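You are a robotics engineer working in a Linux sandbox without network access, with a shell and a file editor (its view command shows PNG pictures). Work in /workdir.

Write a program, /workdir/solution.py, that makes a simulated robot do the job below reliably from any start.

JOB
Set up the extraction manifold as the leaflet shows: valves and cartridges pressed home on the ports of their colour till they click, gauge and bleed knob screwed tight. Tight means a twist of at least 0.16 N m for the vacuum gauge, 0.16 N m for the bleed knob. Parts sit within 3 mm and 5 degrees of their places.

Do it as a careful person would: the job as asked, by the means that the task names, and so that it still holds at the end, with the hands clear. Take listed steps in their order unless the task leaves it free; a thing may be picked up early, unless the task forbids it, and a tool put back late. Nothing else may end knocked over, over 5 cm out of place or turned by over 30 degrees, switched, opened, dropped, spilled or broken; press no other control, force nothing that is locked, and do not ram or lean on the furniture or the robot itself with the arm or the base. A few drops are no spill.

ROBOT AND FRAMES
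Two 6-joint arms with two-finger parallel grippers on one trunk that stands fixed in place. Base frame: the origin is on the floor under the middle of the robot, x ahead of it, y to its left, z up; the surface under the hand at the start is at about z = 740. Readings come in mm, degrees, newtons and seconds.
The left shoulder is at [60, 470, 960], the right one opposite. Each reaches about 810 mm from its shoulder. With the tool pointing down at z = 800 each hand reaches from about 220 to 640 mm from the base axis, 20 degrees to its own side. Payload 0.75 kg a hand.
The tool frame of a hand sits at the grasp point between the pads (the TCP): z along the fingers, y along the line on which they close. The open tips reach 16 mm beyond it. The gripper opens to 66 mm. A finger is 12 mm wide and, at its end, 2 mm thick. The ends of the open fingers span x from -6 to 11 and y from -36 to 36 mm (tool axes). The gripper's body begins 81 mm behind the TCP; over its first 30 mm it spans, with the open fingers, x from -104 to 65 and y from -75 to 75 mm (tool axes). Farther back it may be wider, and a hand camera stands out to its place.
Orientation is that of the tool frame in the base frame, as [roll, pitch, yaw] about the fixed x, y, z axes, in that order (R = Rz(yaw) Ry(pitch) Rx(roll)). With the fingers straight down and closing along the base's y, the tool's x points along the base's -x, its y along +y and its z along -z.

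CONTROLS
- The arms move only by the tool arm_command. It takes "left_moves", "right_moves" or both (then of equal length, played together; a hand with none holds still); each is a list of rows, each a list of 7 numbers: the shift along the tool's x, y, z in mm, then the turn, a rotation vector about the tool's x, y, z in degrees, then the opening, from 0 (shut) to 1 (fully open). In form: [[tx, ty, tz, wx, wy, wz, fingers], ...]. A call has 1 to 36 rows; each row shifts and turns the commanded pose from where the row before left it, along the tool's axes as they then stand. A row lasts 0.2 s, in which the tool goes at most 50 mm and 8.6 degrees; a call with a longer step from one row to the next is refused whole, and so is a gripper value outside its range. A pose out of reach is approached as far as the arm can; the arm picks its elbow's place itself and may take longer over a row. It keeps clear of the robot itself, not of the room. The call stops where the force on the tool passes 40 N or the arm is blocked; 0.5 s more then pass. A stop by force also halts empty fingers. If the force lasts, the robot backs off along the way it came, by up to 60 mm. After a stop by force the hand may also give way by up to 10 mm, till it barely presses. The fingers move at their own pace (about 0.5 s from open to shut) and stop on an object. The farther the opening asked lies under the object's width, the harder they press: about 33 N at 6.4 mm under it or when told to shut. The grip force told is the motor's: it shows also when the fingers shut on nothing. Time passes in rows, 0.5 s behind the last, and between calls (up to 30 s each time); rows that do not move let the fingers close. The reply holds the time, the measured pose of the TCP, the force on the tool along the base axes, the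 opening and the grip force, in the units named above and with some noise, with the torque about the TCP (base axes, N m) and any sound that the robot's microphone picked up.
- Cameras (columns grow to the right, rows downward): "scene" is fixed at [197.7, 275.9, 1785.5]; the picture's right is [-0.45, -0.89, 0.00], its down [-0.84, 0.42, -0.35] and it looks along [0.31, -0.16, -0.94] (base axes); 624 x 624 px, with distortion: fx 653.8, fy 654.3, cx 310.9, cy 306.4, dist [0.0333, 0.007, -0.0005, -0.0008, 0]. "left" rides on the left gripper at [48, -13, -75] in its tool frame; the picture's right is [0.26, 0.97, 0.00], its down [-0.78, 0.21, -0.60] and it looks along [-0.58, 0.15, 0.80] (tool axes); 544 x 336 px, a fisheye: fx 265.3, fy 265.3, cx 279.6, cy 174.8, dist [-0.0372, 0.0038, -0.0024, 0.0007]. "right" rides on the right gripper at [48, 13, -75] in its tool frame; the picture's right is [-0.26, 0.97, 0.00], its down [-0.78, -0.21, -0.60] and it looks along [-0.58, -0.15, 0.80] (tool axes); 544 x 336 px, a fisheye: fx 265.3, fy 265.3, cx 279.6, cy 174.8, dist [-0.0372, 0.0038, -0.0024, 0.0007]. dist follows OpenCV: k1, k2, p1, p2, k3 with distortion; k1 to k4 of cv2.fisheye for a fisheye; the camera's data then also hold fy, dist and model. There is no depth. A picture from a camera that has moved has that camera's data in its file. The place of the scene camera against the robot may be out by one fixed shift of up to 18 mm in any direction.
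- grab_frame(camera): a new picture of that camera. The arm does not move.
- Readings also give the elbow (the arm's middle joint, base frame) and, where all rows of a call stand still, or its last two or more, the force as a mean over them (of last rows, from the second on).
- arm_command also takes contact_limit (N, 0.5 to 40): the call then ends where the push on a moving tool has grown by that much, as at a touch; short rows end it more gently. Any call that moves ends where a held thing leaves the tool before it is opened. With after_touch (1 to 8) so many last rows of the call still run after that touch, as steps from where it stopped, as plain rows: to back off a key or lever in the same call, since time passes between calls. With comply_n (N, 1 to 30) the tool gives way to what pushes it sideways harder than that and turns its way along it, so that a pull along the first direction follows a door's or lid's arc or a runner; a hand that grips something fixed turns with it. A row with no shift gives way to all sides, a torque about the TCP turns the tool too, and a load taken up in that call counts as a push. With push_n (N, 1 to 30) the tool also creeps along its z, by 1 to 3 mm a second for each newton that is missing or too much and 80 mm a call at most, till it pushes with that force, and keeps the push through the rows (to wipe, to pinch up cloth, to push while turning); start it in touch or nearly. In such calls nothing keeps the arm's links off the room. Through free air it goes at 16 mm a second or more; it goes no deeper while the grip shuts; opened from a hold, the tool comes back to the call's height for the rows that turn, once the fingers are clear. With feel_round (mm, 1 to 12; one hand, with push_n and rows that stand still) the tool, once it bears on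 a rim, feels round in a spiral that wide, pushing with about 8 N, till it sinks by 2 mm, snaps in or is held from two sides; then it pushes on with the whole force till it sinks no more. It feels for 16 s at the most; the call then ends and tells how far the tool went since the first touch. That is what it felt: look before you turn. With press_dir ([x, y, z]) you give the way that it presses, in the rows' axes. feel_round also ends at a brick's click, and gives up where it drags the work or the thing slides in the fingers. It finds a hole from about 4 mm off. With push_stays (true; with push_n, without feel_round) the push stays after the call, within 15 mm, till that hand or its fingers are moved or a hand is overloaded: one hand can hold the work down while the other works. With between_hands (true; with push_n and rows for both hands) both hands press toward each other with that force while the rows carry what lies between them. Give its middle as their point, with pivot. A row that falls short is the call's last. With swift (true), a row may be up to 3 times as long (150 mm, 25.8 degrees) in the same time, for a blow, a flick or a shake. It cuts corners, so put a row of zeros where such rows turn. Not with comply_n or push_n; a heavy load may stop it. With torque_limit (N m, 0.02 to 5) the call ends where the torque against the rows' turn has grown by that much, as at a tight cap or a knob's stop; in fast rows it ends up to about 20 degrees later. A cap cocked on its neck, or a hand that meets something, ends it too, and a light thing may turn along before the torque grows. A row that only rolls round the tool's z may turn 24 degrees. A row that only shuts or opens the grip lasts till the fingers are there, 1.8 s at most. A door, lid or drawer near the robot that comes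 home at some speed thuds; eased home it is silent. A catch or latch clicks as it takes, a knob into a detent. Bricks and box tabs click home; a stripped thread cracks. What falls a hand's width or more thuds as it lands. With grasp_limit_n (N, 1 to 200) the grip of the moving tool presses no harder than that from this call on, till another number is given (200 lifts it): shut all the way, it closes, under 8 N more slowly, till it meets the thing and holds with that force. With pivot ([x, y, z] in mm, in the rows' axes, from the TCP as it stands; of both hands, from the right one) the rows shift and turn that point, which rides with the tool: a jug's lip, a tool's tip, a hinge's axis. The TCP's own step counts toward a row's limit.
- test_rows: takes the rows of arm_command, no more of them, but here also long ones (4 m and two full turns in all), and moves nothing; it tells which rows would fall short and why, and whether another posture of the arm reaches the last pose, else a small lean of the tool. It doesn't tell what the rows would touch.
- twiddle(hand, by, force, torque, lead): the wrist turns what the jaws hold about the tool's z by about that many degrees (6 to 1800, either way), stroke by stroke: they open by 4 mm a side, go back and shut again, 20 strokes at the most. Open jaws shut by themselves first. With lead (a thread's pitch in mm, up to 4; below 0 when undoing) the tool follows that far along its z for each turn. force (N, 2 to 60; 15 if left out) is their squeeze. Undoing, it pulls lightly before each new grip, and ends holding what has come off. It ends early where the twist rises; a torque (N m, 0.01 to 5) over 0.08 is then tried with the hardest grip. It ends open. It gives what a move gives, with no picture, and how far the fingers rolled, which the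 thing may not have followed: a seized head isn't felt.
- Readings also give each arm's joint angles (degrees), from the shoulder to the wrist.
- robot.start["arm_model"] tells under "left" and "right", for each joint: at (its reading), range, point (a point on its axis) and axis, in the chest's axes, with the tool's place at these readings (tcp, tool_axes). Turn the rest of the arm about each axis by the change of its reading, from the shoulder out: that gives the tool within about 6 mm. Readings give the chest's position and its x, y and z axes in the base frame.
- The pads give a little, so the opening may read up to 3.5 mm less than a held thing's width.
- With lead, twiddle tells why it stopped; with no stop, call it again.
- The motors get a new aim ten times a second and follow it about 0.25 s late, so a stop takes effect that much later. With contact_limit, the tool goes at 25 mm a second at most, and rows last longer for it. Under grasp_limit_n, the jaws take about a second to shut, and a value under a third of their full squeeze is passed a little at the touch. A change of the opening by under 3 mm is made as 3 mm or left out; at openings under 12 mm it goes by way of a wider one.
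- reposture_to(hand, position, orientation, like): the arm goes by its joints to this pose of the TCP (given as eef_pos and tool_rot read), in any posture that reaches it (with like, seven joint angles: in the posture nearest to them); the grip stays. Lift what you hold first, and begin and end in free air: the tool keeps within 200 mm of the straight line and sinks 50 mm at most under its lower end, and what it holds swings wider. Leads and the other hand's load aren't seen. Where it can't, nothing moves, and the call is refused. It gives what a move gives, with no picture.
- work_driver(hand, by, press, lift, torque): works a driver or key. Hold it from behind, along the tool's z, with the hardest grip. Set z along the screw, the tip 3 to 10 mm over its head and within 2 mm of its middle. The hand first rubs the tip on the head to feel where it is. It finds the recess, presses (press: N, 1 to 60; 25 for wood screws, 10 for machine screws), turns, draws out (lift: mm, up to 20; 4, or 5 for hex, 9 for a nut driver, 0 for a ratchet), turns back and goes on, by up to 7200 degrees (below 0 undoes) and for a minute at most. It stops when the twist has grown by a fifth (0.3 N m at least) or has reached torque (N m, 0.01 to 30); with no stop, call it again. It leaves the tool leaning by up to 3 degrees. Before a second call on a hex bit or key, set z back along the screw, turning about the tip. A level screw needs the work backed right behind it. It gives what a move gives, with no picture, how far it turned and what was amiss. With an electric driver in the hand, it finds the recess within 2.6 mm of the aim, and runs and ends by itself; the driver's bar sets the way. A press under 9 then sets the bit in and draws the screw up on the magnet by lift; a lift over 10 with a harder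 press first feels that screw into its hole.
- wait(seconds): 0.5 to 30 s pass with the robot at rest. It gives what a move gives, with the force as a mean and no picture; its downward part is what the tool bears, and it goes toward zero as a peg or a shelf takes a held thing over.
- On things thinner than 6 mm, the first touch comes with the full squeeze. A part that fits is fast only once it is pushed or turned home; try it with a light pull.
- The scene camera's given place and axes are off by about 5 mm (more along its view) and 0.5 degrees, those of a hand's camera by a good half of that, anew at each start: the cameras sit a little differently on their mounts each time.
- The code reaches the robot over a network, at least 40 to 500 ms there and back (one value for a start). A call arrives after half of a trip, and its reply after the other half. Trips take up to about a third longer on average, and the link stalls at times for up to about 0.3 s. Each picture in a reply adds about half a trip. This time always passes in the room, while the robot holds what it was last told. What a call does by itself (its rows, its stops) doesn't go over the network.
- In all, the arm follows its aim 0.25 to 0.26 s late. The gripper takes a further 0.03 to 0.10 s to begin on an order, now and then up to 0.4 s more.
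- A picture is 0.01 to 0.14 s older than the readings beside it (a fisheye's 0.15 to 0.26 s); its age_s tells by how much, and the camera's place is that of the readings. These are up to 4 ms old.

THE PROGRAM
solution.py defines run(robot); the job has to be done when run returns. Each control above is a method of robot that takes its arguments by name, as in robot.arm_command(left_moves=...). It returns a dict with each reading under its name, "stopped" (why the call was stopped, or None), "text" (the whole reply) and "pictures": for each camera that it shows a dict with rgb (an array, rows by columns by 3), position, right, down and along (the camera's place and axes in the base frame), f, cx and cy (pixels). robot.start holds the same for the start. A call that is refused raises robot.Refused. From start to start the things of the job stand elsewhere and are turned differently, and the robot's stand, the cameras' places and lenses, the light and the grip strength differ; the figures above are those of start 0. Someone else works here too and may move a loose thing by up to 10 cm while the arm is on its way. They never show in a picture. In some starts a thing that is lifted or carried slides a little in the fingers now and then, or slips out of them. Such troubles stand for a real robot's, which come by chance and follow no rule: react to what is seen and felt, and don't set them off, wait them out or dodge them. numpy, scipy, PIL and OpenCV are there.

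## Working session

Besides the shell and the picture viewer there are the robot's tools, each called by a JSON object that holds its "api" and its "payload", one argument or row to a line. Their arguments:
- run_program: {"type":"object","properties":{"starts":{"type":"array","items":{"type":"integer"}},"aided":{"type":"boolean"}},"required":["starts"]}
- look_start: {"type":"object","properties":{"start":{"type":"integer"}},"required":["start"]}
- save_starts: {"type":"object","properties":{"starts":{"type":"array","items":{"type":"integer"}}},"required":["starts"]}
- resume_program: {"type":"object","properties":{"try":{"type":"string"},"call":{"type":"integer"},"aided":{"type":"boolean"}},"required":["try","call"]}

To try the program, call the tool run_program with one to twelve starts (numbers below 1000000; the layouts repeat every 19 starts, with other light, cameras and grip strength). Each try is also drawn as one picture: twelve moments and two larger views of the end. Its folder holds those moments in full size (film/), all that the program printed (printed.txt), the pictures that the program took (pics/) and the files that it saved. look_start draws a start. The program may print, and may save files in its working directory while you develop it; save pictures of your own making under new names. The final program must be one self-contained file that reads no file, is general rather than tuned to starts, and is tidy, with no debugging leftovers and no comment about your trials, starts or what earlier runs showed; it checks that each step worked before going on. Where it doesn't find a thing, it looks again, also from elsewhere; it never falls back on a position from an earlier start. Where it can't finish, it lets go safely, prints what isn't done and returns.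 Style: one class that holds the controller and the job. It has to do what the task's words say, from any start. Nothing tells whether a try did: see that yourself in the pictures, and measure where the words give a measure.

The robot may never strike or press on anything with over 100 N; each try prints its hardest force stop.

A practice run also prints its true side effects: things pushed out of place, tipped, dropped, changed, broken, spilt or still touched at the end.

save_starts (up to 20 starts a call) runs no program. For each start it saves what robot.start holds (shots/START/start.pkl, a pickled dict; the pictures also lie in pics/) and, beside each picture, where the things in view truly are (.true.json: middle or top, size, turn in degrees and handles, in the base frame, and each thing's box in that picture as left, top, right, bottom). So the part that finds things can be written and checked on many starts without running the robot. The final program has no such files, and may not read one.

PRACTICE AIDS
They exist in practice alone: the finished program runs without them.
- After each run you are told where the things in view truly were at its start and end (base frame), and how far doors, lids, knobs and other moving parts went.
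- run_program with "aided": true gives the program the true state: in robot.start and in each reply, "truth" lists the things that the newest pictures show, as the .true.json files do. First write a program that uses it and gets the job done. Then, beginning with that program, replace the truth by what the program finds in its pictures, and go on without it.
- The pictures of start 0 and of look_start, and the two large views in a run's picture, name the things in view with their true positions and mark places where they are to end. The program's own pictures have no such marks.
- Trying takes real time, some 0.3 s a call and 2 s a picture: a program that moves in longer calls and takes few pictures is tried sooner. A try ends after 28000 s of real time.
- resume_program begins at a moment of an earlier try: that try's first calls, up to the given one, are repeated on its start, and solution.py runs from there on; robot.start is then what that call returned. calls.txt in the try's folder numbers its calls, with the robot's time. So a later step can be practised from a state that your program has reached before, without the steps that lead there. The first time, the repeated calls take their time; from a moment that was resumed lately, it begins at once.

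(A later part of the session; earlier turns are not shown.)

```bash
cd /workdir && cat p_geom.py p_cam.py p_fit.py p_hand.py
```

```text
import itertools

import cv2
import numpy as np
from scipy.spatial.transform import Rotation

UP = np.array([0.0, 0.0, 1.0])
TABLE = 740.0


# ---------------------------------------------------------------- poses (4 x 4, mm)

def unit(v):
    v = np.asarray(v, float)
    return v / np.maximum(np.linalg.norm(v, axis=-1, keepdims=True), 1e-12)


def frame(place=(0, 0, 0), axes=np.eye(3)):
    pose = np.eye(4)
    pose[:3, :3], pose[:3, 3] = axes, place
    return pose


def turn(vector):
    return cv2.Rodrigues(np.asarray(vector, float))[0]


def turn_of(axes):
    return Rotation.from_matrix(axes[:3, :3]).as_rotvec()


def upright(place, yaw=0.0):
    return frame(place, turn(UP * np.radians(yaw)))


def yaw_of(pose):
    return float(np.degrees(np.arctan2(pose[1, 0], pose[0, 0])))


def wrap(angle, period=360.0):
    return (angle + period / 2) % period - period / 2


def inverse(pose):
    return frame(-pose[:3, :3].T @ pose[:3, 3], pose[:3, :3].T)


def carry(pose, points):
    return np.asarray(points, float) @ pose[:3, :3].T + pose[:3, 3]


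def shifted(pose, by):
    return frame(by) @ pose


def twisted(pose, twist, about):
    """The pose shifted by twist[:3] and turned by twist[3:] round a point."""
    axes = turn(twist[3:])
    return frame(about + twist[:3] - axes @ about, axes) @ pose


def gap_between(a, b):
    """The twist that takes pose a to pose b, round a's origin."""
    return np.r_[b[:3, 3] - a[:3, 3], turn_of(b[:3, :3] @ a[:3, :3].T)]


def nudged(pose, twist):
    """The pose moved by a twist given in its own axes."""
    return pose @ frame(twist[:3], turn(twist[3:]))


def lever(a, b):
    """Takes a twist round pose a's origin to the same twist round pose b's origin."""
    matrix = np.eye(6)
    matrix[:3, 3:] = np.cross(np.eye(3), b[:3, 3] - a[:3, 3]).T
    return matrix


def spin(pose):
    """Takes a twist in the pose's own axes to the outer axes."""
    return np.kron(np.eye(2), pose[:3, :3])


def blend(a, b, share):
    return twisted(a, gap_between(a, b) * share, a[:3, 3])


def tool_pose(place, heading, lean):
    """A tool with a level closing line that leans from straight down toward a heading."""
    heading, lean = np.radians([heading, lean])
    z = np.array([np.sin(lean) * np.cos(heading), np.sin(lean) * np.sin(heading), -np.cos(lean)])
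    y = np.array([-np.sin(heading), np.cos(heading), 0.0])
    return frame(place, np.stack([np.cross(y, z), y, z], 1))


def square_up(axes):
    u, _, v = np.linalg.svd(np.asarray(axes, float))
    return u @ v


def doubt(shift, turn_degrees):
    """Covariance of a twist with independent shifts (mm) and turns."""
    return np.diag(np.r_[np.broadcast_to(shift, 3), np.radians(np.broadcast_to(turn_degrees, 3))] ** 2 + 1e-12)


# ---------------------------------------------------------------- an arm's joints (radians)

def make_chain(model, chest):
    real = [0, 1, 3, 4, 5, 6]
    points = carry(chest, np.array(model["point"])[real])
    tool = chest @ frame(model["tcp"], square_up(np.array(model["tool_axes"]).T))
    return {"real": real, "at": np.radians(model["at"])[real], "range": np.radians(model["range"])[real],
            "points": points, "axes": unit(np.array(model["axis"])[real]) @ chest[:3, :3].T, "tool": tool,
            "shoulder": points[1], "wrist": carry(inverse(tool), points[4]),
            "span": np.linalg.norm(points[2] - points[1]) + np.linalg.norm(points[4] - points[2])}


def forward(chain, joints):
    """The tool's pose and its twist for a turn of each joint."""
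    pose, axes, points = np.eye(4), [], []
    for axis, point, angle in zip(chain["axes"], chain["points"], joints - chain["at"]):
        axes.append(pose[:3, :3] @ axis)
        points.append(carry(pose, point))
        swing = turn(axis * angle)
        pose = pose @ frame(point - swing @ point, swing)
    pose = pose @ chain["tool"]
    return pose, np.vstack([np.cross(axes, pose[:3, 3] - np.array(points)).T, np.transpose(axes)])


def backward(chain, goal, joints):
    """The joints for a pose, nearest to the given ones."""
    scale = np.array([1, 1, 1, 150, 150, 150.0])
    for _ in range(40):
        pose, rates = forward(chain, joints)
        miss, rates = gap_between(pose, goal) * scale, rates * scale[:, None]
        if np.abs(miss).max() < 2e-3:
            break
        step = np.linalg.solve(rates.T @ rates + 4 * np.eye(6), rates.T @ miss)
        joints = joints + step / max(1.0, np.abs(step).max() / 0.3)
    return joints


# ---------------------------------------------------------------- pictures

def make_view(picture):
    """A picture made ready for measuring: lens, given pose and colours with the cast taken out."""
    rgb = picture["rgb"].astype(np.float32)
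    light = rgb.mean(2)
    plain = (light > np.percentile(light, 60)) & (np.ptp(rgb, axis=2) < 0.35 * light) & (light < 250)
    grey = np.median(rgb[plain], 0) if plain.sum() > 500 else rgb.mean((0, 1)) + 1
    axes = square_up(np.stack([picture["right"], picture["down"], picture["along"]], 1))
    return {"image": rgb / grey.astype(np.float32), "rgb": picture["rgb"],
            "pose": frame(picture["position"], axes), "fisheye": picture.get("model") == "fisheye",
            "f": np.array([picture["f"], picture.get("fy", picture["f"])]),
            "centre": np.array([picture["cx"], picture["cy"]]),
            "dist": np.array(picture.get("dist", np.zeros(5)), float),
            "free": np.ones(light.shape, bool)}


def project(view, points):
    """Pixels of points given in the camera's frame."""
    xy, z, k = points[..., :2], points[..., 2:], view["dist"]
    if view["fisheye"]:
        r = np.maximum(np.linalg.norm(xy, axis=-1, keepdims=True), 1e-9)
        a = np.arctan2(r, z)
        a2 = np.minimum(a * a, 2.5)
        flat = xy / r * a * (1 + a2 * (k[0] + a2 * (k[1] + a2 * (k[2] + a2 * k[3]))))
    else:
        p = xy / np.maximum(z, 1e-3)
        x, y = p[..., 0], p[..., 1]
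        r2 = np.minimum(x * x + y * y, 3.0)
        flat = p * (1 + r2 * (k[0] + r2 * (k[1] + r2 * k[4])))[..., None] + np.stack(
            [2 * k[2] * x * y + k[3] * (r2 + 2 * x * x), k[2] * (r2 + 2 * y * y) + 2 * k[3] * x * y], -1)
    return flat * view["f"] + view["centre"]


def sight(view, pixels):
    """Unit rays, in the camera's frame, through pixels."""
    flat = (np.asarray(pixels, float) - view["centre"]) / view["f"]
    guess = flat.copy()
    for _ in range(8):
        if view["fisheye"]:
            a = np.maximum(np.linalg.norm(guess, axis=-1, keepdims=True), 1e-9)
            rays = np.concatenate([guess / a * np.sin(a), np.cos(a)], -1)
        else:
            rays = unit(np.concatenate([guess, np.ones_like(guess[..., :1])], -1))
        guess += flat - (project(view, rays) - view["centre"]) / view["f"]
    return rays


def sample(image, pixels):
    shape = pixels.shape[:-1]
    flat = pixels.reshape(-1, 2).astype(np.float32)
    grid = np.zeros((-(-max(len(flat), 1) // 1024) * 1024, 2), np.float32)
    grid[:len(flat)] = flat
    values = cv2.remap(image, grid.reshape(-1, 1024, 2), None, cv2.INTER_LINEAR, borderMode=cv2.BORDER_REPLICATE)
    return values.reshape(len(grid), -1)[:len(flat)].reshape(shape + image.shape[2:])


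def is_free(view, pixels):
    rows, columns = view["free"].shape
    u, v = np.rint(pixels[..., 0]).astype(int), np.rint(pixels[..., 1]).astype(int)
    inside = (u > 1) & (u < columns - 2) & (v > 1) & (v < rows - 2)
    return inside & view["free"][np.clip(v, 0, rows - 1), np.clip(u, 0, columns - 1)]


# ---------------------------------------------------------------- outlines and their fit to a picture
# An outline is a table of edge points. Columns: place, tangent, outward direction, the normals of two
# faces that must both look at the camera, and the colour step from outside to inside ("tone").

WIDEST = 110  # the farthest that an outline is slid, in pixels


def edge_table(place, tangent, outward, first, second, tone):
    return np.hstack(np.broadcast_arrays(place, unit(tangent), unit(outward), first, second, unit(tone)))


def stroke(a, b, outward, first, second, tone, step=5.0):
    a, b = np.array(a, float), np.array(b, float)
    count = max(2, int(np.linalg.norm(b - a) / step + 0.37))
    return edge_table(a + np.outer((np.arange(count) + 0.5) / count, b - a), b - a, outward, first, second, tone)


def level_edge(out, side):
    """Outward direction and facing normals of a level edge: any (0), near the camera (1) or far from it (-1)."""
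    return (out - 3 * UP, out, out) if side > 0 else (out - side * UP, UP, -out if side else UP)


def circle(x, y, z, radius, tone, side=0, count=24):
    a = (np.arange(count) + 0.5) * 2 * np.pi / count
    out = np.stack([np.cos(a), np.sin(a), 0 * a], 1)
    return edge_table(out * radius + [x, y, z], np.cross(UP, out), *level_edge(out, side), tone)


def oblong(x0, x1, y0, y1, z, tone, side=0, step=5.0):
    corners = np.array([[x0, y0, z], [x1, y0, z], [x1, y1, z], [x0, y1, z]], float)
    return np.vstack([stroke(a, b, *level_edge(unit(np.cross(b - a, UP)), side), tone, step)
                      for a, b in zip(corners, np.roll(corners, -1, 0))])


def posts(x0, x1, y0, y1, z0, z1, tone, step=5.0):
    """The upright edges of a box, where they are part of its silhouette."""
    parts = []
    for x, nx in ((x0, np.array([-1.0, 0, 0])), (x1, np.array([1.0, 0, 0]))):
        for y, ny in ((y0, np.array([0, -1.0, 0])), (y1, np.array([0, 1.0, 0]))):
            parts += [stroke([x, y, z0], [x, y, z1], nx + ny, s * nx, -s * ny, tone, step) for s in (1, -1)]
    return np.vstack(parts)


def shape(edges, walls=(), boxes=(), drums=(), glass=()):
    """Fixed edges, round walls (x, y, radius, z0, z1, tone) and solids; all but glass ones hide edges."""
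    return {"edges": np.vstack(edges), "walls": list(walls), "boxes": list(boxes), "drums": list(drums),
            "glass": list(glass)}


def joined(model, parts):
    """A model with upright parts (model, place) standing in it."""
    whole = {key: list(value) for key, value in model.items()}
    whole["edges"] = np.vstack([model["edges"]] + [part["edges"] + np.r_[at, np.zeros(15)] for part, at in parts])
    for part, (x, y, z) in parts:
        for key in ("walls", "drums"):
            whole[key] += [(a + x, b + y, r, z0 + z, z1 + z, *rest) for a, b, r, z0, z1, *rest in part[key]]
        whole["boxes"] += [tuple(np.array(box) + np.repeat([x, y, z], 2)) for box in part["boxes"]]
    return whole


def hidden(model, eye, points):
    """Which points lie behind one of the model's solids."""
    way = points - eye
    way = np.where(np.abs(way) < 1e-6, 1e-6, way)
    end = 1 - 1.0 / np.linalg.norm(way, axis=1)
    behind = np.zeros(len(points), bool)
    for box in model["boxes"]:
        low, high = (np.array(box[0::2]) + 0.2 - eye) / way, (np.array(box[1::2]) - 0.2 - eye) / way
        behind |= np.minimum(low, high).max(1).clip(0) < np.minimum(np.maximum(low, high).min(1), end)
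    for x, y, radius, z0, z1 in model["drums"]:
        off = eye[:2] - [x, y]
        a, b = (way[:, :2] ** 2).sum(1), way[:, :2] @ off
        root = np.sqrt(np.maximum(b * b - a * (off @ off - (radius - 0.3) ** 2), 0))
        low, high = (z0 + 0.2 - eye[2]) / way[:, 2], (z1 - 0.2 - eye[2]) / way[:, 2]
        enter = np.maximum((-b - root) / a, np.minimum(low, high)).clip(0)
        behind |= enter < np.minimum(np.minimum((-b + root) / a, np.maximum(low, high)), end)
    return behind


def visible_edges(model, eye):
    parts = [model["edges"]]
    for x, y, radius, z0, z1, tone in model["walls"]:
        off = eye[:2] - [x, y]
        distance = np.linalg.norm(off)
        if distance > 1.3 * radius:
            for sign in (1, -1):
                a = np.arctan2(off[1], off[0]) + sign * np.arccos(radius / distance)
                out = np.array([np.cos(a), np.sin(a), 0])
                foot, face = out * radius + [x, y, 0], np.append(unit(off), 0)
                parts.append(stroke(foot + UP * z0, foot + UP * z1, out, face, face, tone, 2.5))
    table = np.vstack(parts)
    to_eye = unit(eye - table[:, :3])
    table = table[((to_eye * table[:, 9:12]).sum(1) > 0.02) & ((to_eye * table[:, 12:15]).sum(1) > 0.02)]
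    return table[~hidden(model, eye, table[:, :3])]


def draw_outline(view, model, pose):
    """The edges that the view should show: their table, pixels and outward directions in the picture."""
    to_camera = inverse(view["pose"]) @ pose
    table = visible_edges(model, inverse(to_camera)[:3, 3])
    pixels, along, out = (project(view, carry(to_camera, table[:, :3] + 0.2 * way))
                          for way in (0, table[:, 3:6], table[:, 6:9]))
    normal = unit((along - pixels)[:, ::-1] * [1, -1])
    normal *= np.sign((normal * (out - pixels)).sum(1))[:, None]
    keep = is_free(view, pixels)
    return table[keep], pixels[keep], normal[keep]


def find_edges(view, pixels, normal, tone, window):
    """How far along each normal the nearest strong step of the wanted tone lies, and if there is one."""
    steps = np.arange(-window - 1.5, window + 1.6, 0.5)
    line = pixels[:, None] + steps[:, None] * normal[:, None]
    across = normal[:, None, ::-1] * [1, -1]
    level = np.einsum("nkc,nc->nk", sum(sample(view["image"], line + s * across) for s in (-1, 0, 1)) / 3, tone)
    drop = level[:, :-4] - level[:, 4:]
    mid, at = drop[:, 1:-1], steps[3:-3]
    peak = (mid >= drop[:, :-2]) & (mid >= drop[:, 2:]) & (mid > 0.035) & is_free(view, line[:, 3:-3])
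    merit = np.where(peak, np.sqrt(np.abs(mid)) * np.exp(-(at / (window + 0.5)) ** 2), 0)
    best, rows = merit.argmax(1), np.arange(len(pixels))
    before, top, after = drop[rows, best], drop[rows, best + 1], drop[rows, best + 2]
    return at[best] + 0.25 * (after - before) / np.maximum(2 * top - before - after, 1e-6), merit.max(1) > 0


def pixel_rates(view, pose, points):
    """Change of each point's pixel for a twist of the pose round its origin (n x 2 x 6)."""
    to_camera, world = inverse(view["pose"]), carry(pose, points)
    pixels = project(view, carry(to_camera, world))
    slide = np.stack([project(view, carry(to_camera, world + 0.05 * way)) - pixels for way in np.eye(3)], 2) / 0.05
    return np.concatenate([slide, np.cross((world - pose[:3, 3])[:, None], slide)], 2)


def agreement(view, tone, way):
    """A padded map of how well each pixel's surroundings show a step of this tone in one of 16 directions."""
    maps = view.setdefault("maps", {})
    if tone not in maps:
        dy, dx = np.gradient(cv2.GaussianBlur(view["image"] @ np.float32(tone), (0, 0), 1.0))
        weight = view["free"] / (np.hypot(dx, dy) + 0.012)
        maps[tone] = dx * weight, dy * weight
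    if (tone, way) not in maps:
        angle = way * np.pi / 8
        agree = np.maximum(-maps[tone][0] * np.cos(angle) - maps[tone][1] * np.sin(angle), 0)
        maps[tone, way] = np.pad((255 * agree ** 4).astype(np.uint16), WIDEST)
    return maps[tone, way]


def search(view, model, guesses, radius):
    """Slides each guess's outline over the picture; gives (score, guess, pixel shift), best first."""
    results, radius = [], int(min(radius, WIDEST))
    for guess in guesses:
        table, pixels, normal = draw_outline(view, model, guess)
        if len(table) < 8:
            continue
        total = np.zeros((2 * radius + 1, 2 * radius + 1), np.uint16)
        chosen = np.unique(np.linspace(0, len(table) - 1, 150).astype(int))
        ways = np.rint(np.arctan2(normal[chosen, 1], normal[chosen, 0]) * 8 / np.pi).astype(int) % 16
        corners = np.rint(pixels[chosen]).astype(int) + WIDEST - radius
        for tone, way, (u, v) in zip(table[chosen, 15:].tolist(), ways.tolist(), corners.tolist()):
            total += agreement(view, tuple(tone), way)[v:v + 2 * radius + 1, u:u + 2 * radius + 1]
        v, u = np.unravel_index(total.argmax(), total.shape)
        results.append((total[v, u] / 255 / (len(chosen) + 12), guess, np.array([u, v], float) - radius))
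    return sorted(results, key=lambda result: -result[0])


def fit(view, model, centre, prior, guess, shift):
    """Fits a pose to the picture's edges, from a shifted guess. Gives it with its covariance and its support."""
    pose, hold = guess, np.linalg.inv(prior)
    table, pixels, _ = draw_outline(view, model, guess)
    for _ in range(3):
        rates = pixel_rates(view, pose, table[:, :3]).reshape(-1, 6)
        miss = (pixels + shift - project(view, carry(inverse(view["pose"]) @ pose, table[:, :3]))).ravel()
        trust = 3.0 / (len(table) + 1)
        step = np.linalg.solve(trust * rates.T @ rates + hold, trust * rates.T @ miss + hold @ gap_between(pose, centre))
        pose = twisted(pose, step, pose[:3, 3])
    for window in (6, 5, 4, 3, 2, 1.5, 1.5):
        table, pixels, normal = draw_outline(view, model, pose)
        if len(table) < 8:
            return None
        miss, found = find_edges(view, pixels, normal, table[:, 15:], window)
        rates = np.einsum("nk,nkj->nj", normal, pixel_rates(view, pose, table[:, :3]))
        back, step = gap_between(pose, centre), np.zeros(6)
        for scale in (window / 2, window / 3, window / 4):
            weight = found / (1 + ((miss - rates @ step) / max(scale, 0.6)) ** 2) ** 2 / max(scale, 1.2) ** 2
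            evidence = rates.T @ (rates * weight[:, None])
            step = np.linalg.solve(evidence + hold, rates.T @ (weight * miss) + hold @ back)
        pose = twisted(pose, step, pose[:3, 3])
    good, away = found & (np.abs(miss - rates @ step) < 1.0), gap_between(pose, centre)
    return {"pose": pose, "doubt": np.linalg.inv(evidence + hold), "share": good.mean(), "count": int(good.sum()),
            "surprise": away @ hold @ away}


def best_fit(fits):
    return max(filter(None, fits), key=lambda one: one["count"] * one["share"] - 0.5 * one["surprise"], default=None)


def locate(view, model, centre, prior):
    """Tries the shapes that the outline may have under the prior, and fits the most promising ones."""
    points = draw_outline(view, model, centre)[0][:, :3]
    if len(points) < 8:
        return None
    root = np.linalg.cholesky(prior)
    moves = pixel_rates(view, centre, points) @ root
    _, sizes, ways = np.linalg.svd((moves - moves.mean(0)).reshape(-1, 6) / np.sqrt(len(points)), full_matrices=False)
    pitch = 2.5
    while np.prod(2 * np.rint(2.5 * sizes / pitch) + 1) > 300:
        pitch *= 1.15
    grids = [np.arange(-n, n + 1) * pitch / max(size, 1e-6) for size, n in zip(sizes, np.rint(2.5 * sizes / pitch))]
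    guesses = [twisted(centre, root @ ways.T @ sigmas, centre[:3, 3])
               for sigmas in itertools.product(*grids) if np.linalg.norm(sigmas) < 3.6]
    ranked = search(view, model, guesses, 3.2 * np.linalg.norm(moves.mean(0), 2) + 2)
    return best_fit(fit(view, model, centre, prior, guess, shift)
                    for _, guess, shift in ranked[:4] + [(0, centre, np.zeros(2))])


# ---------------------------------------------------------------- the gripper (tool frame; y counts outward from a pad)

FULL_GAP = 66.0
PINCH = np.array([3.5, 0.0, 11.0])
FINGER = [[(0.5, 0, 17), (8.7, 0, 17), (0.5, 2.7, 17), (8.2, 2.7, 17), (-20.2, 5.1, -36), (20, 4.5, -30),
           (15, 16, -15), (-14, 19, -25), (18, 20, -30)],
          [(-20.2, 5.1, -36), (20, 4.5, -30), (18, 20, -30), (-14, 19, -25), (-33, 8, -56), (30, 6, -46),
           (30, 24, -47), (-33, 26, -56), (32, 7, -55), (32, 25, -56), (26, 5, -39), (26, 22, -41)],
          [(x, y, z) for x in (-21, 21) for y in (6, 32) for z in (-56, -81)]]
BODY = [(-30, 30, -75, 75, -125, -81), (-104, -30, -26, 26, -135, -81), (35, 68, -30, 30, -100, -66),
        (-38, 38, -38, 38, -215, -125)]


def finger_points(points, side, gap):
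    return (np.array(points, float) + [0, gap / 2, 0]) * [1, side, 1]


def finger_outline(gap):
    edges = []
    for side in (1, -1):
        a, b, c, d, e, f = finger_points([(8.69, 0.1, 17), (0.49, 0.1, 17), (-2.53, 0.33, 14), (-20.16, 5.1, -36),
                                          (8.64, 2.64, 15), (14.49, 15.13, -14)], side, gap)
        inner, front = np.array([0, -side, 0.1]), np.array([1, 0, -1.0])
        edges += [stroke(a, b, [0, -side, 1], inner, inner, DARK, 1.5),
                  stroke(c, d, [-1, -side, 0], inner, inner, DARK, 2.5),
                  stroke(e, f, [1, side, 1], front, front, DARK, 2.0)]
    return shape(edges)


def blank_out(view, points, margin=2):
    """Takes the convex hull of points (camera frame) out of the view's usable area."""
    mask = np.zeros(view["free"].shape, np.uint8)
    hull = cv2.convexHull(np.rint(project(view, points).clip(-2000, 2000)).astype(np.int32))
    cv2.fillConvexPoly(mask, hull, 1)
    cv2.polylines(mask, [hull], True, 1, 2 * margin + 1)
    view["free"] = view["free"] & (mask == 0)
    view.pop("maps", None)


def hull_points(corners, pitch):
    """Points along all lines between the corners."""
    corners = np.array(corners, float)
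    lines = [np.linspace(a, b, 2 + int(np.linalg.norm(b - a) / pitch)) for a, b in itertools.combinations(corners, 2)]
    points = np.vstack(lines)
    return points[np.unique(np.rint(points / pitch), axis=0, return_index=True)[1]]


def box_corners(box):
    return list(itertools.product(box[0:2], box[2:4], box[4:6]))


FINGER_CLOUD = np.vstack([np.vstack([piece, hull_points(piece, pitch)]) for piece, pitch in zip(FINGER, (5, 10, 14))])
BODY_CLOUD = np.vstack([np.vstack([box_corners(box), hull_points(box_corners(box), 22)]) for box in BODY])


def hand_points(gap):
    return np.vstack([finger_points(FINGER_CLOUD, 1, gap), finger_points(FINGER_CLOUD, -1, gap), BODY_CLOUD])


def distance_to(model, points):
    """The least distance from points (in the model's frame) to its solids; below zero inside."""
    beyond = [np.abs(points - np.reshape(box, (3, 2)).mean(1)) - np.diff(np.reshape(box, (3, 2)))[:, 0] / 2
              for box in model["boxes"] + model["glass"]]
    beyond += [np.stack([np.hypot(points[:, 0] - x, points[:, 1] - y) - radius,
                         np.abs(points[:, 2] - (z0 + z1) / 2) - (z1 - z0) / 2], 1) for x, y, radius, z0, z1 in model["drums"]]
    return min((np.linalg.norm(out.clip(0), axis=1) + np.minimum(out.max(1), 0)).min() for out in beyond)


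def height_of(model):
    return max(solid[-1] for solid in model["boxes"] + model["drums"] + model["glass"])


def pinch_pose(point, heading, lean):
    return tool_pose(point, heading, lean) @ frame(-PINCH)


def backed_off(goal, height):
    """A pose that much higher, from which the hand's camera sees what the goal pinches."""
    return shifted(goal, UP * height - np.append(goal[:2, 2], 0) / -goal[2, 2] * max(height - 35, 0))
```

```bash
cd /workdir && cat p_things.py
```

```text
# ---------------------------------------------------------------- the kit (origin in the middle of each foot, z up)

LIGHT, DARK = (1, 1, 1), (-1, -1, -1)
HUES = {"red": (1, -0.55, -0.45), "yellow": (0.55, 0.35, -0.9), "green": (-0.9, 0.85, 0.05), "blue": (-0.7, -0.25, 0.95)}
ON_WHITE = {"red": (-0.3, -1, -1), "yellow": (-0.1, -0.35, -1), "green": (-1, -0.5, -0.85), "blue": (-1, -0.7, -0.15)}
BRASS = HUES["yellow"]
PORTS = {"red": -75.0, "yellow": -35.0, "green": 35.0, "blue": 75.0}
ROW = (-69.0, -23.0, 23.0, 69.0)
FLOOR, RIM, BLOCK_TOP, STUD_TOP, LID_TOP, RACK_TOP, HOLE_FLOOR = 11.0, 104.0, 47.3, 58.0, 19.0, 30.0, 5.0
STUDS = {"knob": (143.5, -33.6, 3.55), "gauge": (143.5, 33.4, 4.4)}


def opposite(tone):
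    return tuple(-value for value in tone)


def dark_slab(x0, x1, y0, y1, top):
    sides = (x0, x1, y0, y1)
    return shape([oblong(*sides, top, DARK, -1), oblong(*sides, 0, DARK, 1), oblong(*sides, top, LIGHT, 1),
                  posts(*sides, 0, top, DARK)], boxes=[(*sides, 0, top)])


def tank_shape():
    outer, inner, block = (-108, 108, -48.2, 48.2), (-100, 100, -40.2, 40.2), (108, 166.8, -49.6, 49.6)
    edges = [oblong(*outer, RIM, DARK, -1), oblong(*outer, RIM - 1.9, DARK, 1), oblong(*inner, RIM, LIGHT, 1),
             oblong(*inner, RIM - 1.9, LIGHT, -1), oblong(*block, BLOCK_TOP, DARK, -1), oblong(*block, 0, DARK, 1),
             posts(*block, 0, BLOCK_TOP, DARK)]
    for x, y, radius in STUDS.values():
        edges += [circle(x, y, STUD_TOP, radius, BRASS, -1, 14), circle(x, y, BLOCK_TOP, radius, BRASS, 1, 14)]
    studs = [(*stud, BLOCK_TOP, STUD_TOP) for stud in STUDS.values()]
    glass = [(-108, -100, -48, 48, 0, RIM), (100, 108, -48, 48, 0, RIM), (-108, 108, -48, -40, 0, RIM),
             (-108, 108, 40, 48, 0, RIM)]
    seal = [(*wall[:4], RIM - 1.9, RIM) for wall in glass]
    return shape(edges, [(*stud, BRASS) for stud in studs], [(*block, 0, BLOCK_TOP)] + seal, studs, glass)


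def rack_shape():
    edges = [oblong(-98, 98, -38, 38, RACK_TOP, LIGHT)] + [circle(x, 0, RACK_TOP - 1.5, 11.6, DARK) for x in PORTS.values()]
    return shape(edges, (), [(-98, 98, -38, 38, 0, RACK_TOP - 1.5)], [(0, 0, 5.5, RACK_TOP, 82), (0, 0, 8.5, 64, 82)])


def lid_shape():
    handle = (-6.4, 6.4, -24.5, 24.5)
    edges = [oblong(-111, 111, -51, 51, LID_TOP, LIGHT), oblong(*handle, 40.3, DARK, -1),
             oblong(*handle, LID_TOP, DARK, 1), posts(*handle, LID_TOP, 40.3, DARK)]
    for colour, x in PORTS.items():
        edges += [circle(x, 0, LID_TOP, 13.25, ON_WHITE[colour]), circle(x, 0, LID_TOP, 4.5, opposite(ON_WHITE[colour]), 0, 10)]
    return shape(edges, boxes=[(*handle, LID_TOP, 40), (-111, 111, -51, 51, 8, LID_TOP)])


def vial_shape():
    edges = [circle(0, 0, 72, 10.8, DARK, -1), circle(0, 0, 45.8, 10.9, LIGHT, 1), circle(0, 0, 58.3, 10.9, DARK, 1),
             circle(0, 0, 0, 10.8, DARK, 1)]
    return shape(edges, [(0, 0, 10.85, 58.3, 72, DARK), (0, 0, 10.85, 1, 45.8, DARK)], drums=[(0, 0, 11, 0, 72)])


def valve_shape(colour):
    hue = HUES[colour]
    edges = [circle(0, 0, 31, 8.2, hue, -1, 20), circle(0, 0, 31, 8.2, LIGHT, 1, 20), circle(0, 0, 31, 2.64, DARK, 0, 8),
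             circle(0, 0, 10.3, 8.2, hue, 1, 20)]
    return shape(edges, [(0, 0, 8.2, 10.3, 31, hue)], drums=[(0, 0, 8.3, 9, 31)])


def cartridge_shape(colour):
    hue = HUES[colour]
    edges = [circle(0, 0, 75, 10.4, LIGHT), circle(0, 0, 75, 5.9, DARK, 0, 16), circle(0, 0, 33.2, 7.8, hue, 1, 20),
             circle(0, 0, 63.8, 7.8, opposite(hue), 1, 20)]
    return shape(edges, [(0, 0, 7.8, 33.2, 63.8, hue)], drums=[(0, 0, 7.8, 9, 75), (0, 0, 10.4, 73, 75)])


def gauge_shape():
    return shape([circle(0, 0, 33, 19.3, LIGHT, 0, 40), circle(0, 0, 33, 2.0, DARK, 0, 10)], drums=[(0, 0, 22, 10, 33)])


def knob_shape():
    return shape([circle(0, 0, 19, 12.6, BRASS, -1, 32), circle(0, 0, 0, 12.6, BRASS, 1, 32)],
                 [(0, 0, 12.8, 0, 19, BRASS)], drums=[(0, 0, 13, 0, 19)])


def kit():
    """Every thing's shape, and for those packed in a holder, the holder and the place in it."""
    things = {"tank": tank_shape(), "rack": rack_shape(), "lid": lid_shape(), "gauge": gauge_shape(), "knob": knob_shape(),
              "stand": dark_slab(-95.3, 95.3, -20.8, 20.8, 17.7), "tray": dark_slab(-90, 90, -47.2, 47.2, 17.6)}
    packed = {}
    for number, (x, valve, cartridge) in enumerate(zip(ROW, ("yellow", "blue", "red", "green"), ("green", "red", "blue", "yellow"))):
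        for name, model, holder, at in ((f"vial {number + 1}", vial_shape(), "stand", (x, 0, 6)),
                                        (f"{valve} valve", valve_shape(valve), "tray", (x, -25, 9)),
                                        (f"{cartridge} cartridge", cartridge_shape(cartridge), "tray", (x, 25, 9))):
            things[name], packed[name] = model, (holder, at)
    return things, packed


OWNERS = {"tank": "left", "rack": "left", "stand": "left", "lid": "left", "tray": "right", "gauge": "right", "knob": "right"}
# How each kind of thing is held: height of the pinch, width there, least lean, straight lift and straight drop.
HOLDS = {"rack": {"at": 73, "width": 16, "lean": 16, "lift": 20, "drop": 106},
         "vial": {"at": 64, "width": 22, "lean": 16, "lift": 22, "drop": 40},
         "knob": {"at": 12, "width": 26, "lean": 16, "lift": 20, "drop": 20},
         "gauge": {"at": 25, "width": 44, "lean": 16, "lift": 20, "drop": 20},
         "lid": {"at": 31, "width": 13, "lean": 16, "lift": 20, "drop": 20},
         "valve": {"at": 21, "width": 16.5, "lean": 20, "lift": 20, "drop": 20},
         "cartridge": {"at": 38, "width": 15.6, "lean": 20, "lift": 20, "drop": 20}}
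```

```bash
cd /workdir && cat p_core.py p_move.py
```

```text
# ---------------------------------------------------------------- the controller and the job

HANDS = ("left", "right")
SIDE = {"left": 1, "right": -1}
REACH = 588.0


class Trouble(Exception):
    """A step did not go as planned."""


class ManifoldJob:
    """Keeps one estimate of arms, cameras and things, moves the arms by it and does the leaflet's steps."""

    def __init__(self, robot):
        self.robot, self.now, self.heard = robot, robot.start, ""
        self.shapes, self.packed = kit()
        self.nodes, self.spread, self.arms = {}, np.zeros((0, 0)), {}
        chest = frame(self.now["chest position"], square_up(np.transpose(self.now["chest axes"])))
        for hand in HANDS:
            chain = make_chain(self.now["arm_model"][hand], chest)
            read = self.read_pose(hand)
            given = inverse(read) @ make_view(self.now["pictures"][hand])["pose"]
            self.arms[hand] = {"chain": chain, "joints": chain["at"], "seen at": chain["at"], "given": given,
                               "command": shifted(read, 5 * UP), "opening": 1.0, "offsets": np.zeros(6),
                               "slot": self.new_slot(np.diag(np.radians([0.9, 0.7, 0.9, 2.3, 2, 2.3]) ** 2))}
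            about = lever(frame(chain["shoulder"]), np.eye(4))
            self.add(hand + " base", None, np.eye(4), about @ doubt(2.5, 0.3) @ about.T)
            self.add(hand, hand + " base", np.eye(4), doubt(0.8, 0.25))
            self.add(hand + " camera", hand, given, doubt(3.2, 0.3))
        self.add("scene camera", None, make_view(self.now["pictures"]["scene"])["pose"], doubt(10, 0.5))
        self.take_in(self.now)

    # ------------------------------------------------------------ the estimate: a tree of poses with one covariance

    def new_slot(self, spread):
        size = len(self.spread)
        self.spread = np.pad(self.spread, (0, 6))
        self.spread[size:, size:] = spread
        return slice(size, size + 6)

    def add(self, name, parent, local, spread):
        """Puts a thing at a pose on its parent, forgetting what was known about it."""
        slot = self.nodes[name]["slot"] if name in self.nodes else self.new_slot(spread)
        self.spread[slot], self.spread[:, slot] = 0, 0
        self.spread[slot, slot] = spread
        self.nodes[name] = {"parent": parent, "local": local, "slot": slot}

    def loosen(self, name, spread):
        slot = self.nodes[name]["slot"]
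        self.spread[slot, slot] += spread

    def trace(self, name):
        """A node's pose, and its twist for each error in the estimate."""
        if name is None:
            return np.eye(4), np.zeros((6, len(self.spread)))
        node = self.nodes[name]
        pose, rates = self.trace(node["parent"])
        if name in self.arms:
            arm = self.arms[name]
            link, joint_rates = forward(arm["chain"], arm["joints"] + arm["offsets"])
            rates = lever(pose, pose @ link) @ rates
            rates[:, arm["slot"]] += spin(pose) @ joint_rates
            pose = pose @ link
        rates = lever(pose, pose @ node["local"]) @ rates
        pose = pose @ node["local"]
        rates[:, node["slot"]] += spin(pose)
        return pose, rates

    def pose(self, name):
        return self.trace(name)[0]

    def relation(self, name, other):
        """Both poses, and the twist of the first against the other for each error in the estimate."""
        (pose, rates), (base, base_rates) = self.trace(name), self.trace(other)
        return pose, base, rates - lever(base, pose) @ base_rates

    def hand_to(self, name, parent, spread):
        """From now on the thing rides with another parent."""
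        pose, base, link = self.relation(name, parent)
        node, change = self.nodes[name], np.eye(len(self.spread))
        change[node["slot"]] = spin(pose).T @ link
        self.spread = change @ self.spread @ change.T
        node["parent"], node["local"] = parent, inverse(base) @ pose
        self.loosen(name, spread)

    def correct(self, change):
        for node in self.nodes.values():
            node["local"] = nudged(node["local"], change[node["slot"]])
        for arm in self.arms.values():
            arm["offsets"] = arm["offsets"] + change[arm["slot"]]

    def children(self, parent):
        return [name for name, node in self.nodes.items() if node["parent"] == parent and name in self.shapes]

    def things(self):
        return [name for name in self.nodes if name in self.shapes]

    def held(self, hand):
        return next(iter(self.children(hand)), None)

    # ------------------------------------------------------------ looking

    def snap(self, camera):
        """A new picture, with the fingers masked and the arm's joints brought up to its moment."""
        view = make_view(self.robot.grab_frame(camera=camera)["pictures"][camera])
        view["camera"] = camera + " camera"
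        if camera in self.arms:
            arm, slot = self.arms[camera], self.nodes[camera]["slot"]
            arm["joints"] = backward(arm["chain"], view["pose"] @ inverse(arm["given"]), arm["joints"])
            keep = 0.97 * np.exp(-np.linalg.norm(arm["joints"] - arm["seen at"]) / np.radians(60))
            arm["seen at"] = arm["joints"]
            self.nodes[camera]["local"] = blend(np.eye(4), self.nodes[camera]["local"], keep)
            self.spread[slot] *= keep
            self.spread[:, slot] *= keep
            self.loosen(camera, (1 - keep ** 2) * doubt(0.8, 0.25))
            view["free"] = cv2.erode(cv2.blur(view["rgb"].max(2), (3, 3)), np.ones((7, 7), np.uint8)) > 3
            view["lens"] = view["free"]
            to_camera = inverse(self.nodes[view["camera"]]["local"])
            for side, piece in itertools.product((1, -1), FINGER):
                blank_out(view, carry(to_camera, finger_points(hull_points(piece, 20), side, self.gap(camera))))
                blank_out(view, carry(to_camera, finger_points(piece, side, self.gap(camera))))
        return view

    def outline(self, view, name):
        """The edges of a thing, and of what is packed in it, that nothing hides from the view's camera."""
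        inside = [child for child in self.children(name) if name in ("stand", "tray")]
        model = joined(self.shapes[name], [(self.shapes[child], self.nodes[child]["local"][:3, 3]) for child in inside])
        pose, eye = self.pose(name), self.pose(view["camera"])[:3, 3]
        table = visible_edges(model, carry(inverse(pose), eye))
        for other in self.things():
            if other != name and other not in inside:
                back = inverse(self.pose(other))
                table = table[~hidden(self.shapes[other], carry(back, eye), carry(back @ pose, table[:, :3]))]
        return shape([table])

    def measure(self, view, name, least=0.6, model=None, leeway=None):
        """Fits a thing's outline in a view and, if enough of it is found, corrects the estimate.

        The leeway is how far it may have moved unnoticed; it is granted if that fits clearly better."""
        model = model or self.outline(view, name)
        pose, view["pose"], link = self.relation(name, view["camera"])
        prior = link @ self.spread @ link.T + (doubt(0.08, 0.04) if view["fisheye"] else doubt(1.0, 0.2))
        found = locate(view, model, pose, prior)
        if leeway is not None and (found is None or found["share"] < 0.9):
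            wide = prior + spin(pose) @ leeway @ spin(pose).T
            moved = locate(view, model, pose, wide)
            if moved and moved["share"] >= least and (found is None or moved["count"] > 1.12 * found["count"] + 2):
                self.loosen(name, leeway)
                found, prior = moved, wide
        if found is None or found["share"] < least or found["count"] < 14 or found["surprise"] > 45:
            return False
        gain = self.spread @ link.T @ np.linalg.inv(prior)
        seen = inverse(view["pose"]) @ found["pose"]
        for _ in range(3 if view["fisheye"] else 1):
            self.correct(gain @ gap_between(self.pose(name), self.pose(view["camera"]) @ seen))
        self.spread -= gain @ (prior - found["doubt"]) @ gain.T
        self.spread = (self.spread + self.spread.T) / 2
        return True

    def slip(self, name, shift, turn_degrees):
        """The doubt of a held thing that may have slid and pivoted between the pads."""
        local = self.nodes[name]["local"]
        rates = spin(local).T @ lever(frame(PINCH), local)
        return rates @ doubt([shift, 0.1 * shift, shift], turn_degrees) @ rates.T

    def sight_fingers(self, hand):
        """Finds where the hand's camera truly sits, from the fingers in its picture."""
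        view = self.snap(hand)
        view["free"] = view["lens"]
        return self.measure(view, hand, 0.8, finger_outline(self.gap(hand)))

    def find(self, view, name, hand):
        """Searches the scene picture for a thing, all over the table within a hand's reach."""
        view["pose"] = self.pose(view["camera"])
        model = joined(self.shapes[name], [(self.shapes[part], at) for part, (holder, at) in self.packed.items()
                                           if holder == name and self.nodes.get(part, {"parent": name})["parent"] == name])
        shoulder = self.arms[hand]["chain"]["shoulder"]
        places = [(x, y, TABLE) for x in np.arange(260, 900, 110) for y in np.arange(-715, 720, 110)
                  if np.hypot(x - shoulder[0], y - shoulder[1]) < 820 and SIDE[hand] * y < 640]
        yaws = {"knob": [0], "gauge": [0], "rack": range(-180, 0, 5), "stand": range(-180, 0, 5)}.get(name, range(-180, 180, 5))
        reach = 85 * view["f"][0] / np.linalg.norm(view["pose"][:3, 3] - [500, 0, TABLE])
        ranked = search(view, model, [upright(place, yaw) for place in places for yaw in yaws], reach)
        prior, fits = doubt([60, 60, 8], [0.5, 0.5, 6]), []
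        for _, guess, shift in ranked[:12]:
            fits.append(fit(view, model, guess, prior, guess, shift))
        found = best_fit(fits)
        if found is None or found["share"] < 0.55:
            return False
        eye, at = view["pose"][:3, 3], found["pose"][:3, 3]
        at = eye + (at - eye) * (TABLE - eye[2]) / (at[2] - eye[2])
        self.add(name, None, upright(at, yaw_of(found["pose"])), doubt([20, 20, 0.3], [0.1, 0.1, 4]))
        for part, (holder, at) in self.packed.items():
            if holder == name and part not in self.nodes:
                self.add(part, name, frame(at), doubt([0.3, 0.3, 0.1], 0.4))
        return self.measure(view, name, 0.5)

    # ------------------------------------------------------------ readings

    def read_pose(self, hand):
        return frame(self.now[hand + "_eef_pos"], Rotation.from_euler("xyz", self.now[hand + "_tool_rot"], degrees=True).as_matrix())

    def gap(self, hand):
        return self.now[hand + "_finger_gap"]

    def take_in(self, reply):
        self.now = reply
        self.heard += reply["text"]
        for hand, arm in self.arms.items():
            arm["joints"] = backward(arm["chain"], self.read_pose(hand), np.radians(reply[hand + "_joint angles"])[arm["chain"]["real"]])

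    # ------------------------------------------------------------ moving (poses are true ones, as far as they are known)

    def joints_for(self, hand, goal, near=None):
        """The joint readings at which the tool is at the goal."""
        arm = self.arms[hand]
        local = inverse(self.pose(hand + " base")) @ goal @ inverse(self.nodes[hand]["local"])
        return backward(arm["chain"], local, (arm["joints"] if near is None else near) + arm["offsets"]) - arm["offsets"]

    def stretch(self, hand, goal):
        """How far the wrist would be from the shoulder."""
        chain = self.arms[hand]["chain"]
        return np.linalg.norm(carry(goal, chain["wrist"]) - carry(self.pose(hand + " base"), chain["shoulder"]))

    def drawn_in(self, hand, goal, reach=REACH):
        """The goal, moved level toward the shoulder as far as needed to reach it."""
        chain = self.arms[hand]["chain"]
        out = carry(goal, chain["wrist"]) - carry(self.pose(hand + " base"), chain["shoulder"])
        spare = np.sqrt(max(reach ** 2 - out[2] ** 2, 0)) - np.linalg.norm(out[:2])
        return shifted(goal, min(spare, 0) * np.append(unit(out[:2]), 0))

    def slack(self, hand, joints):
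        """How far each joint sags from its aim, and how far friction makes it trail."""
        chain = self.arms[hand]["chain"]
        pose, rates = forward(chain, joints)
        wrist, body = (-(lever(pose, pose @ frame(point)) @ rates)[2] for point in (chain["wrist"], (0, 0, -100)))
        load = 0.00981 * (0.7 * wrist + 0.9 * body)
        load[1] += 0.00981 * (wrist[1] - wrist[2])
        return (np.radians(load * [0, 0.12, 0.05, 0, 0, 0]),
                np.radians([0.17, 0.57 + 0.05 * abs(load[1]), 0.9 - 0.11 * abs(load[2]), 0.1, 0.2, 0.2]))

    def send(self, hand, steps, **options):
        """Plays a row for each step: an aim for the joints, a new opening in mm, or None to hold still."""
        arm, rows = self.arms[hand], []
        for step in steps:
            if np.isscalar(step):
                arm["opening"] = float(np.clip(step / FULL_GAP, 0, 1))
            start = arm["command"]
            goal = forward(arm["chain"], step)[0] if np.ndim(step) else start
            twist = gap_between(start, goal)
            count = int(max(np.linalg.norm(twist[:3]) / 48, np.linalg.norm(twist[3:]) / np.radians(8.5))) + 1
            for share in np.arange(1, count + 1) / count:
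                part = inverse(arm["command"]) @ blend(start, goal, share)
                row = np.round(np.r_[part[:3, 3], np.degrees(turn_of(part))], 4)
                rows.append([*row.tolist(), arm["opening"]])
                arm["command"] = nudged(arm["command"], np.r_[row[:3], np.radians(row[3:])])
        for first in range(0, len(rows), 36):
            self.take_in(self.robot.arm_command(**{hand + "_moves": rows[first:first + 36]}, **options))
            if self.now["stopped"]:
                arm["command"] = self.read_pose(hand)
                return self.now["stopped"]
        return None

    def follow(self, hand, steps, **options):
        """Like send, but through poses, with sag and friction made up for. Leaves the joints at rest."""
        arm = self.arms[hand]
        joints, aims, resting = arm["joints"], [], True
        for step in steps:
            if not np.ndim(step):
                aims.append(step)
                resting = True
                continue
            before, joints = joints, self.joints_for(hand, step, joints)
            sag, drag = self.slack(hand, joints)
            push = drag * np.clip((joints - before) / np.radians(0.04), -1, 1)
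            if resting and len(steps) > 1:
                aims.append(before - sag + push)
            aims.append(joints - sag + push)
            resting = False
        stopped = self.send(hand, aims + [None, None, joints - sag], **options)
        if not stopped:
            believed = backward(arm["chain"], arm["command"], arm["joints"])
            arm["command"] = forward(arm["chain"], believed + 0.4 * np.clip(arm["joints"] - joints, -0.02, 0.02))[0]
        return stopped

    def glide(self, hand, *goals, pace=30.0, opening=None, **options):
        """Takes the wrist along straight lines to the goals, easing in and out."""
        wrist, poses = frame(self.arms[hand]["chain"]["wrist"]), []
        for start, goal in zip([self.pose(hand), *goals], goals):
            twist = gap_between(start, goal)
            count = int(1.4 * max(np.linalg.norm(twist[:3]), 280 * np.linalg.norm(twist[3:])) / pace) + 1
            shares = (1 - np.cos(np.pi * np.arange(1, count + 1) / count)) / 2
            shares = 0.75 * shares + 0.25 * np.arange(1, count + 1) / count
            poses += [blend(start @ wrist, goal @ wrist, share) @ inverse(wrist) for share in shares]
        return self.follow(hand, poses if opening is None else [opening, *poses], **options)

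    def settle(self, hand, goal, point=PINCH, within=0.5, tries=6):
        """Corrects the tool until a point on it is where the goal has it. Gives what it still misses by."""
        for attempt in range(tries + 1):
            miss = carry(goal, point) - carry(self.pose(hand), point)
            if attempt == tries or np.linalg.norm(miss * [1, 1, 0.4]) < within or self.glide(hand, goal, pace=8):
                break
        return miss

    def trim(self, hand, goal, point=PINCH, within=0.5, tries=8):
        """Nudges the command sideways until a point on the tool is over where the goal has it."""
        arm = self.arms[hand]
        for attempt in range(tries + 1):
            miss = (carry(goal, point) - carry(self.pose(hand), point)) * [1, 1, 0]
            if attempt == tries or np.linalg.norm(miss) < within:
                return np.linalg.norm(miss)
            self.send(hand, [backward(arm["chain"], shifted(arm["command"], 0.6 * miss), arm["joints"])])

    def set_fingers(self, hand, opening, **options):
        self.send(hand, [opening], **options)

    def travel(self, hand, goal, **options):
        """Goes over everything on the table to a pose in free air."""
        start, held = self.pose(hand), self.held(hand)
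        top = max([TABLE + RIM] + [self.pose(name)[2, 3] + height_of(self.shapes[name]) for name in self.things() if name != held])
        level = top + 30 + (start[2, 3] - self.pose(held)[2, 3] if held else 20)
        ways = [self.drawn_in(hand, shifted(pose, UP * (level - pose[2, 3]))) for pose in (start, goal) if pose[2, 3] < level - 5]
        if np.linalg.norm((goal - start)[:2, 3]) < 50:
            ways = []
        if self.glide(hand, *ways, self.drawn_in(hand, goal), **options):
            raise Trouble(f"the {hand} arm was stopped on its way")

    def park(self, hand):
        shoulder = self.arms[hand]["chain"]["shoulder"]
        heading = SIDE[hand] * 70
        goal = upright(shoulder, heading) @ tool_pose((200, 0, 70), 0, 0)
        if np.linalg.norm((goal - self.pose(hand))[:3, 3]) > 40:
            self.travel(hand, tool_pose(shoulder + [230, 0, 70], 0, 0))
            self.glide(hand, goal, pace=45)
```

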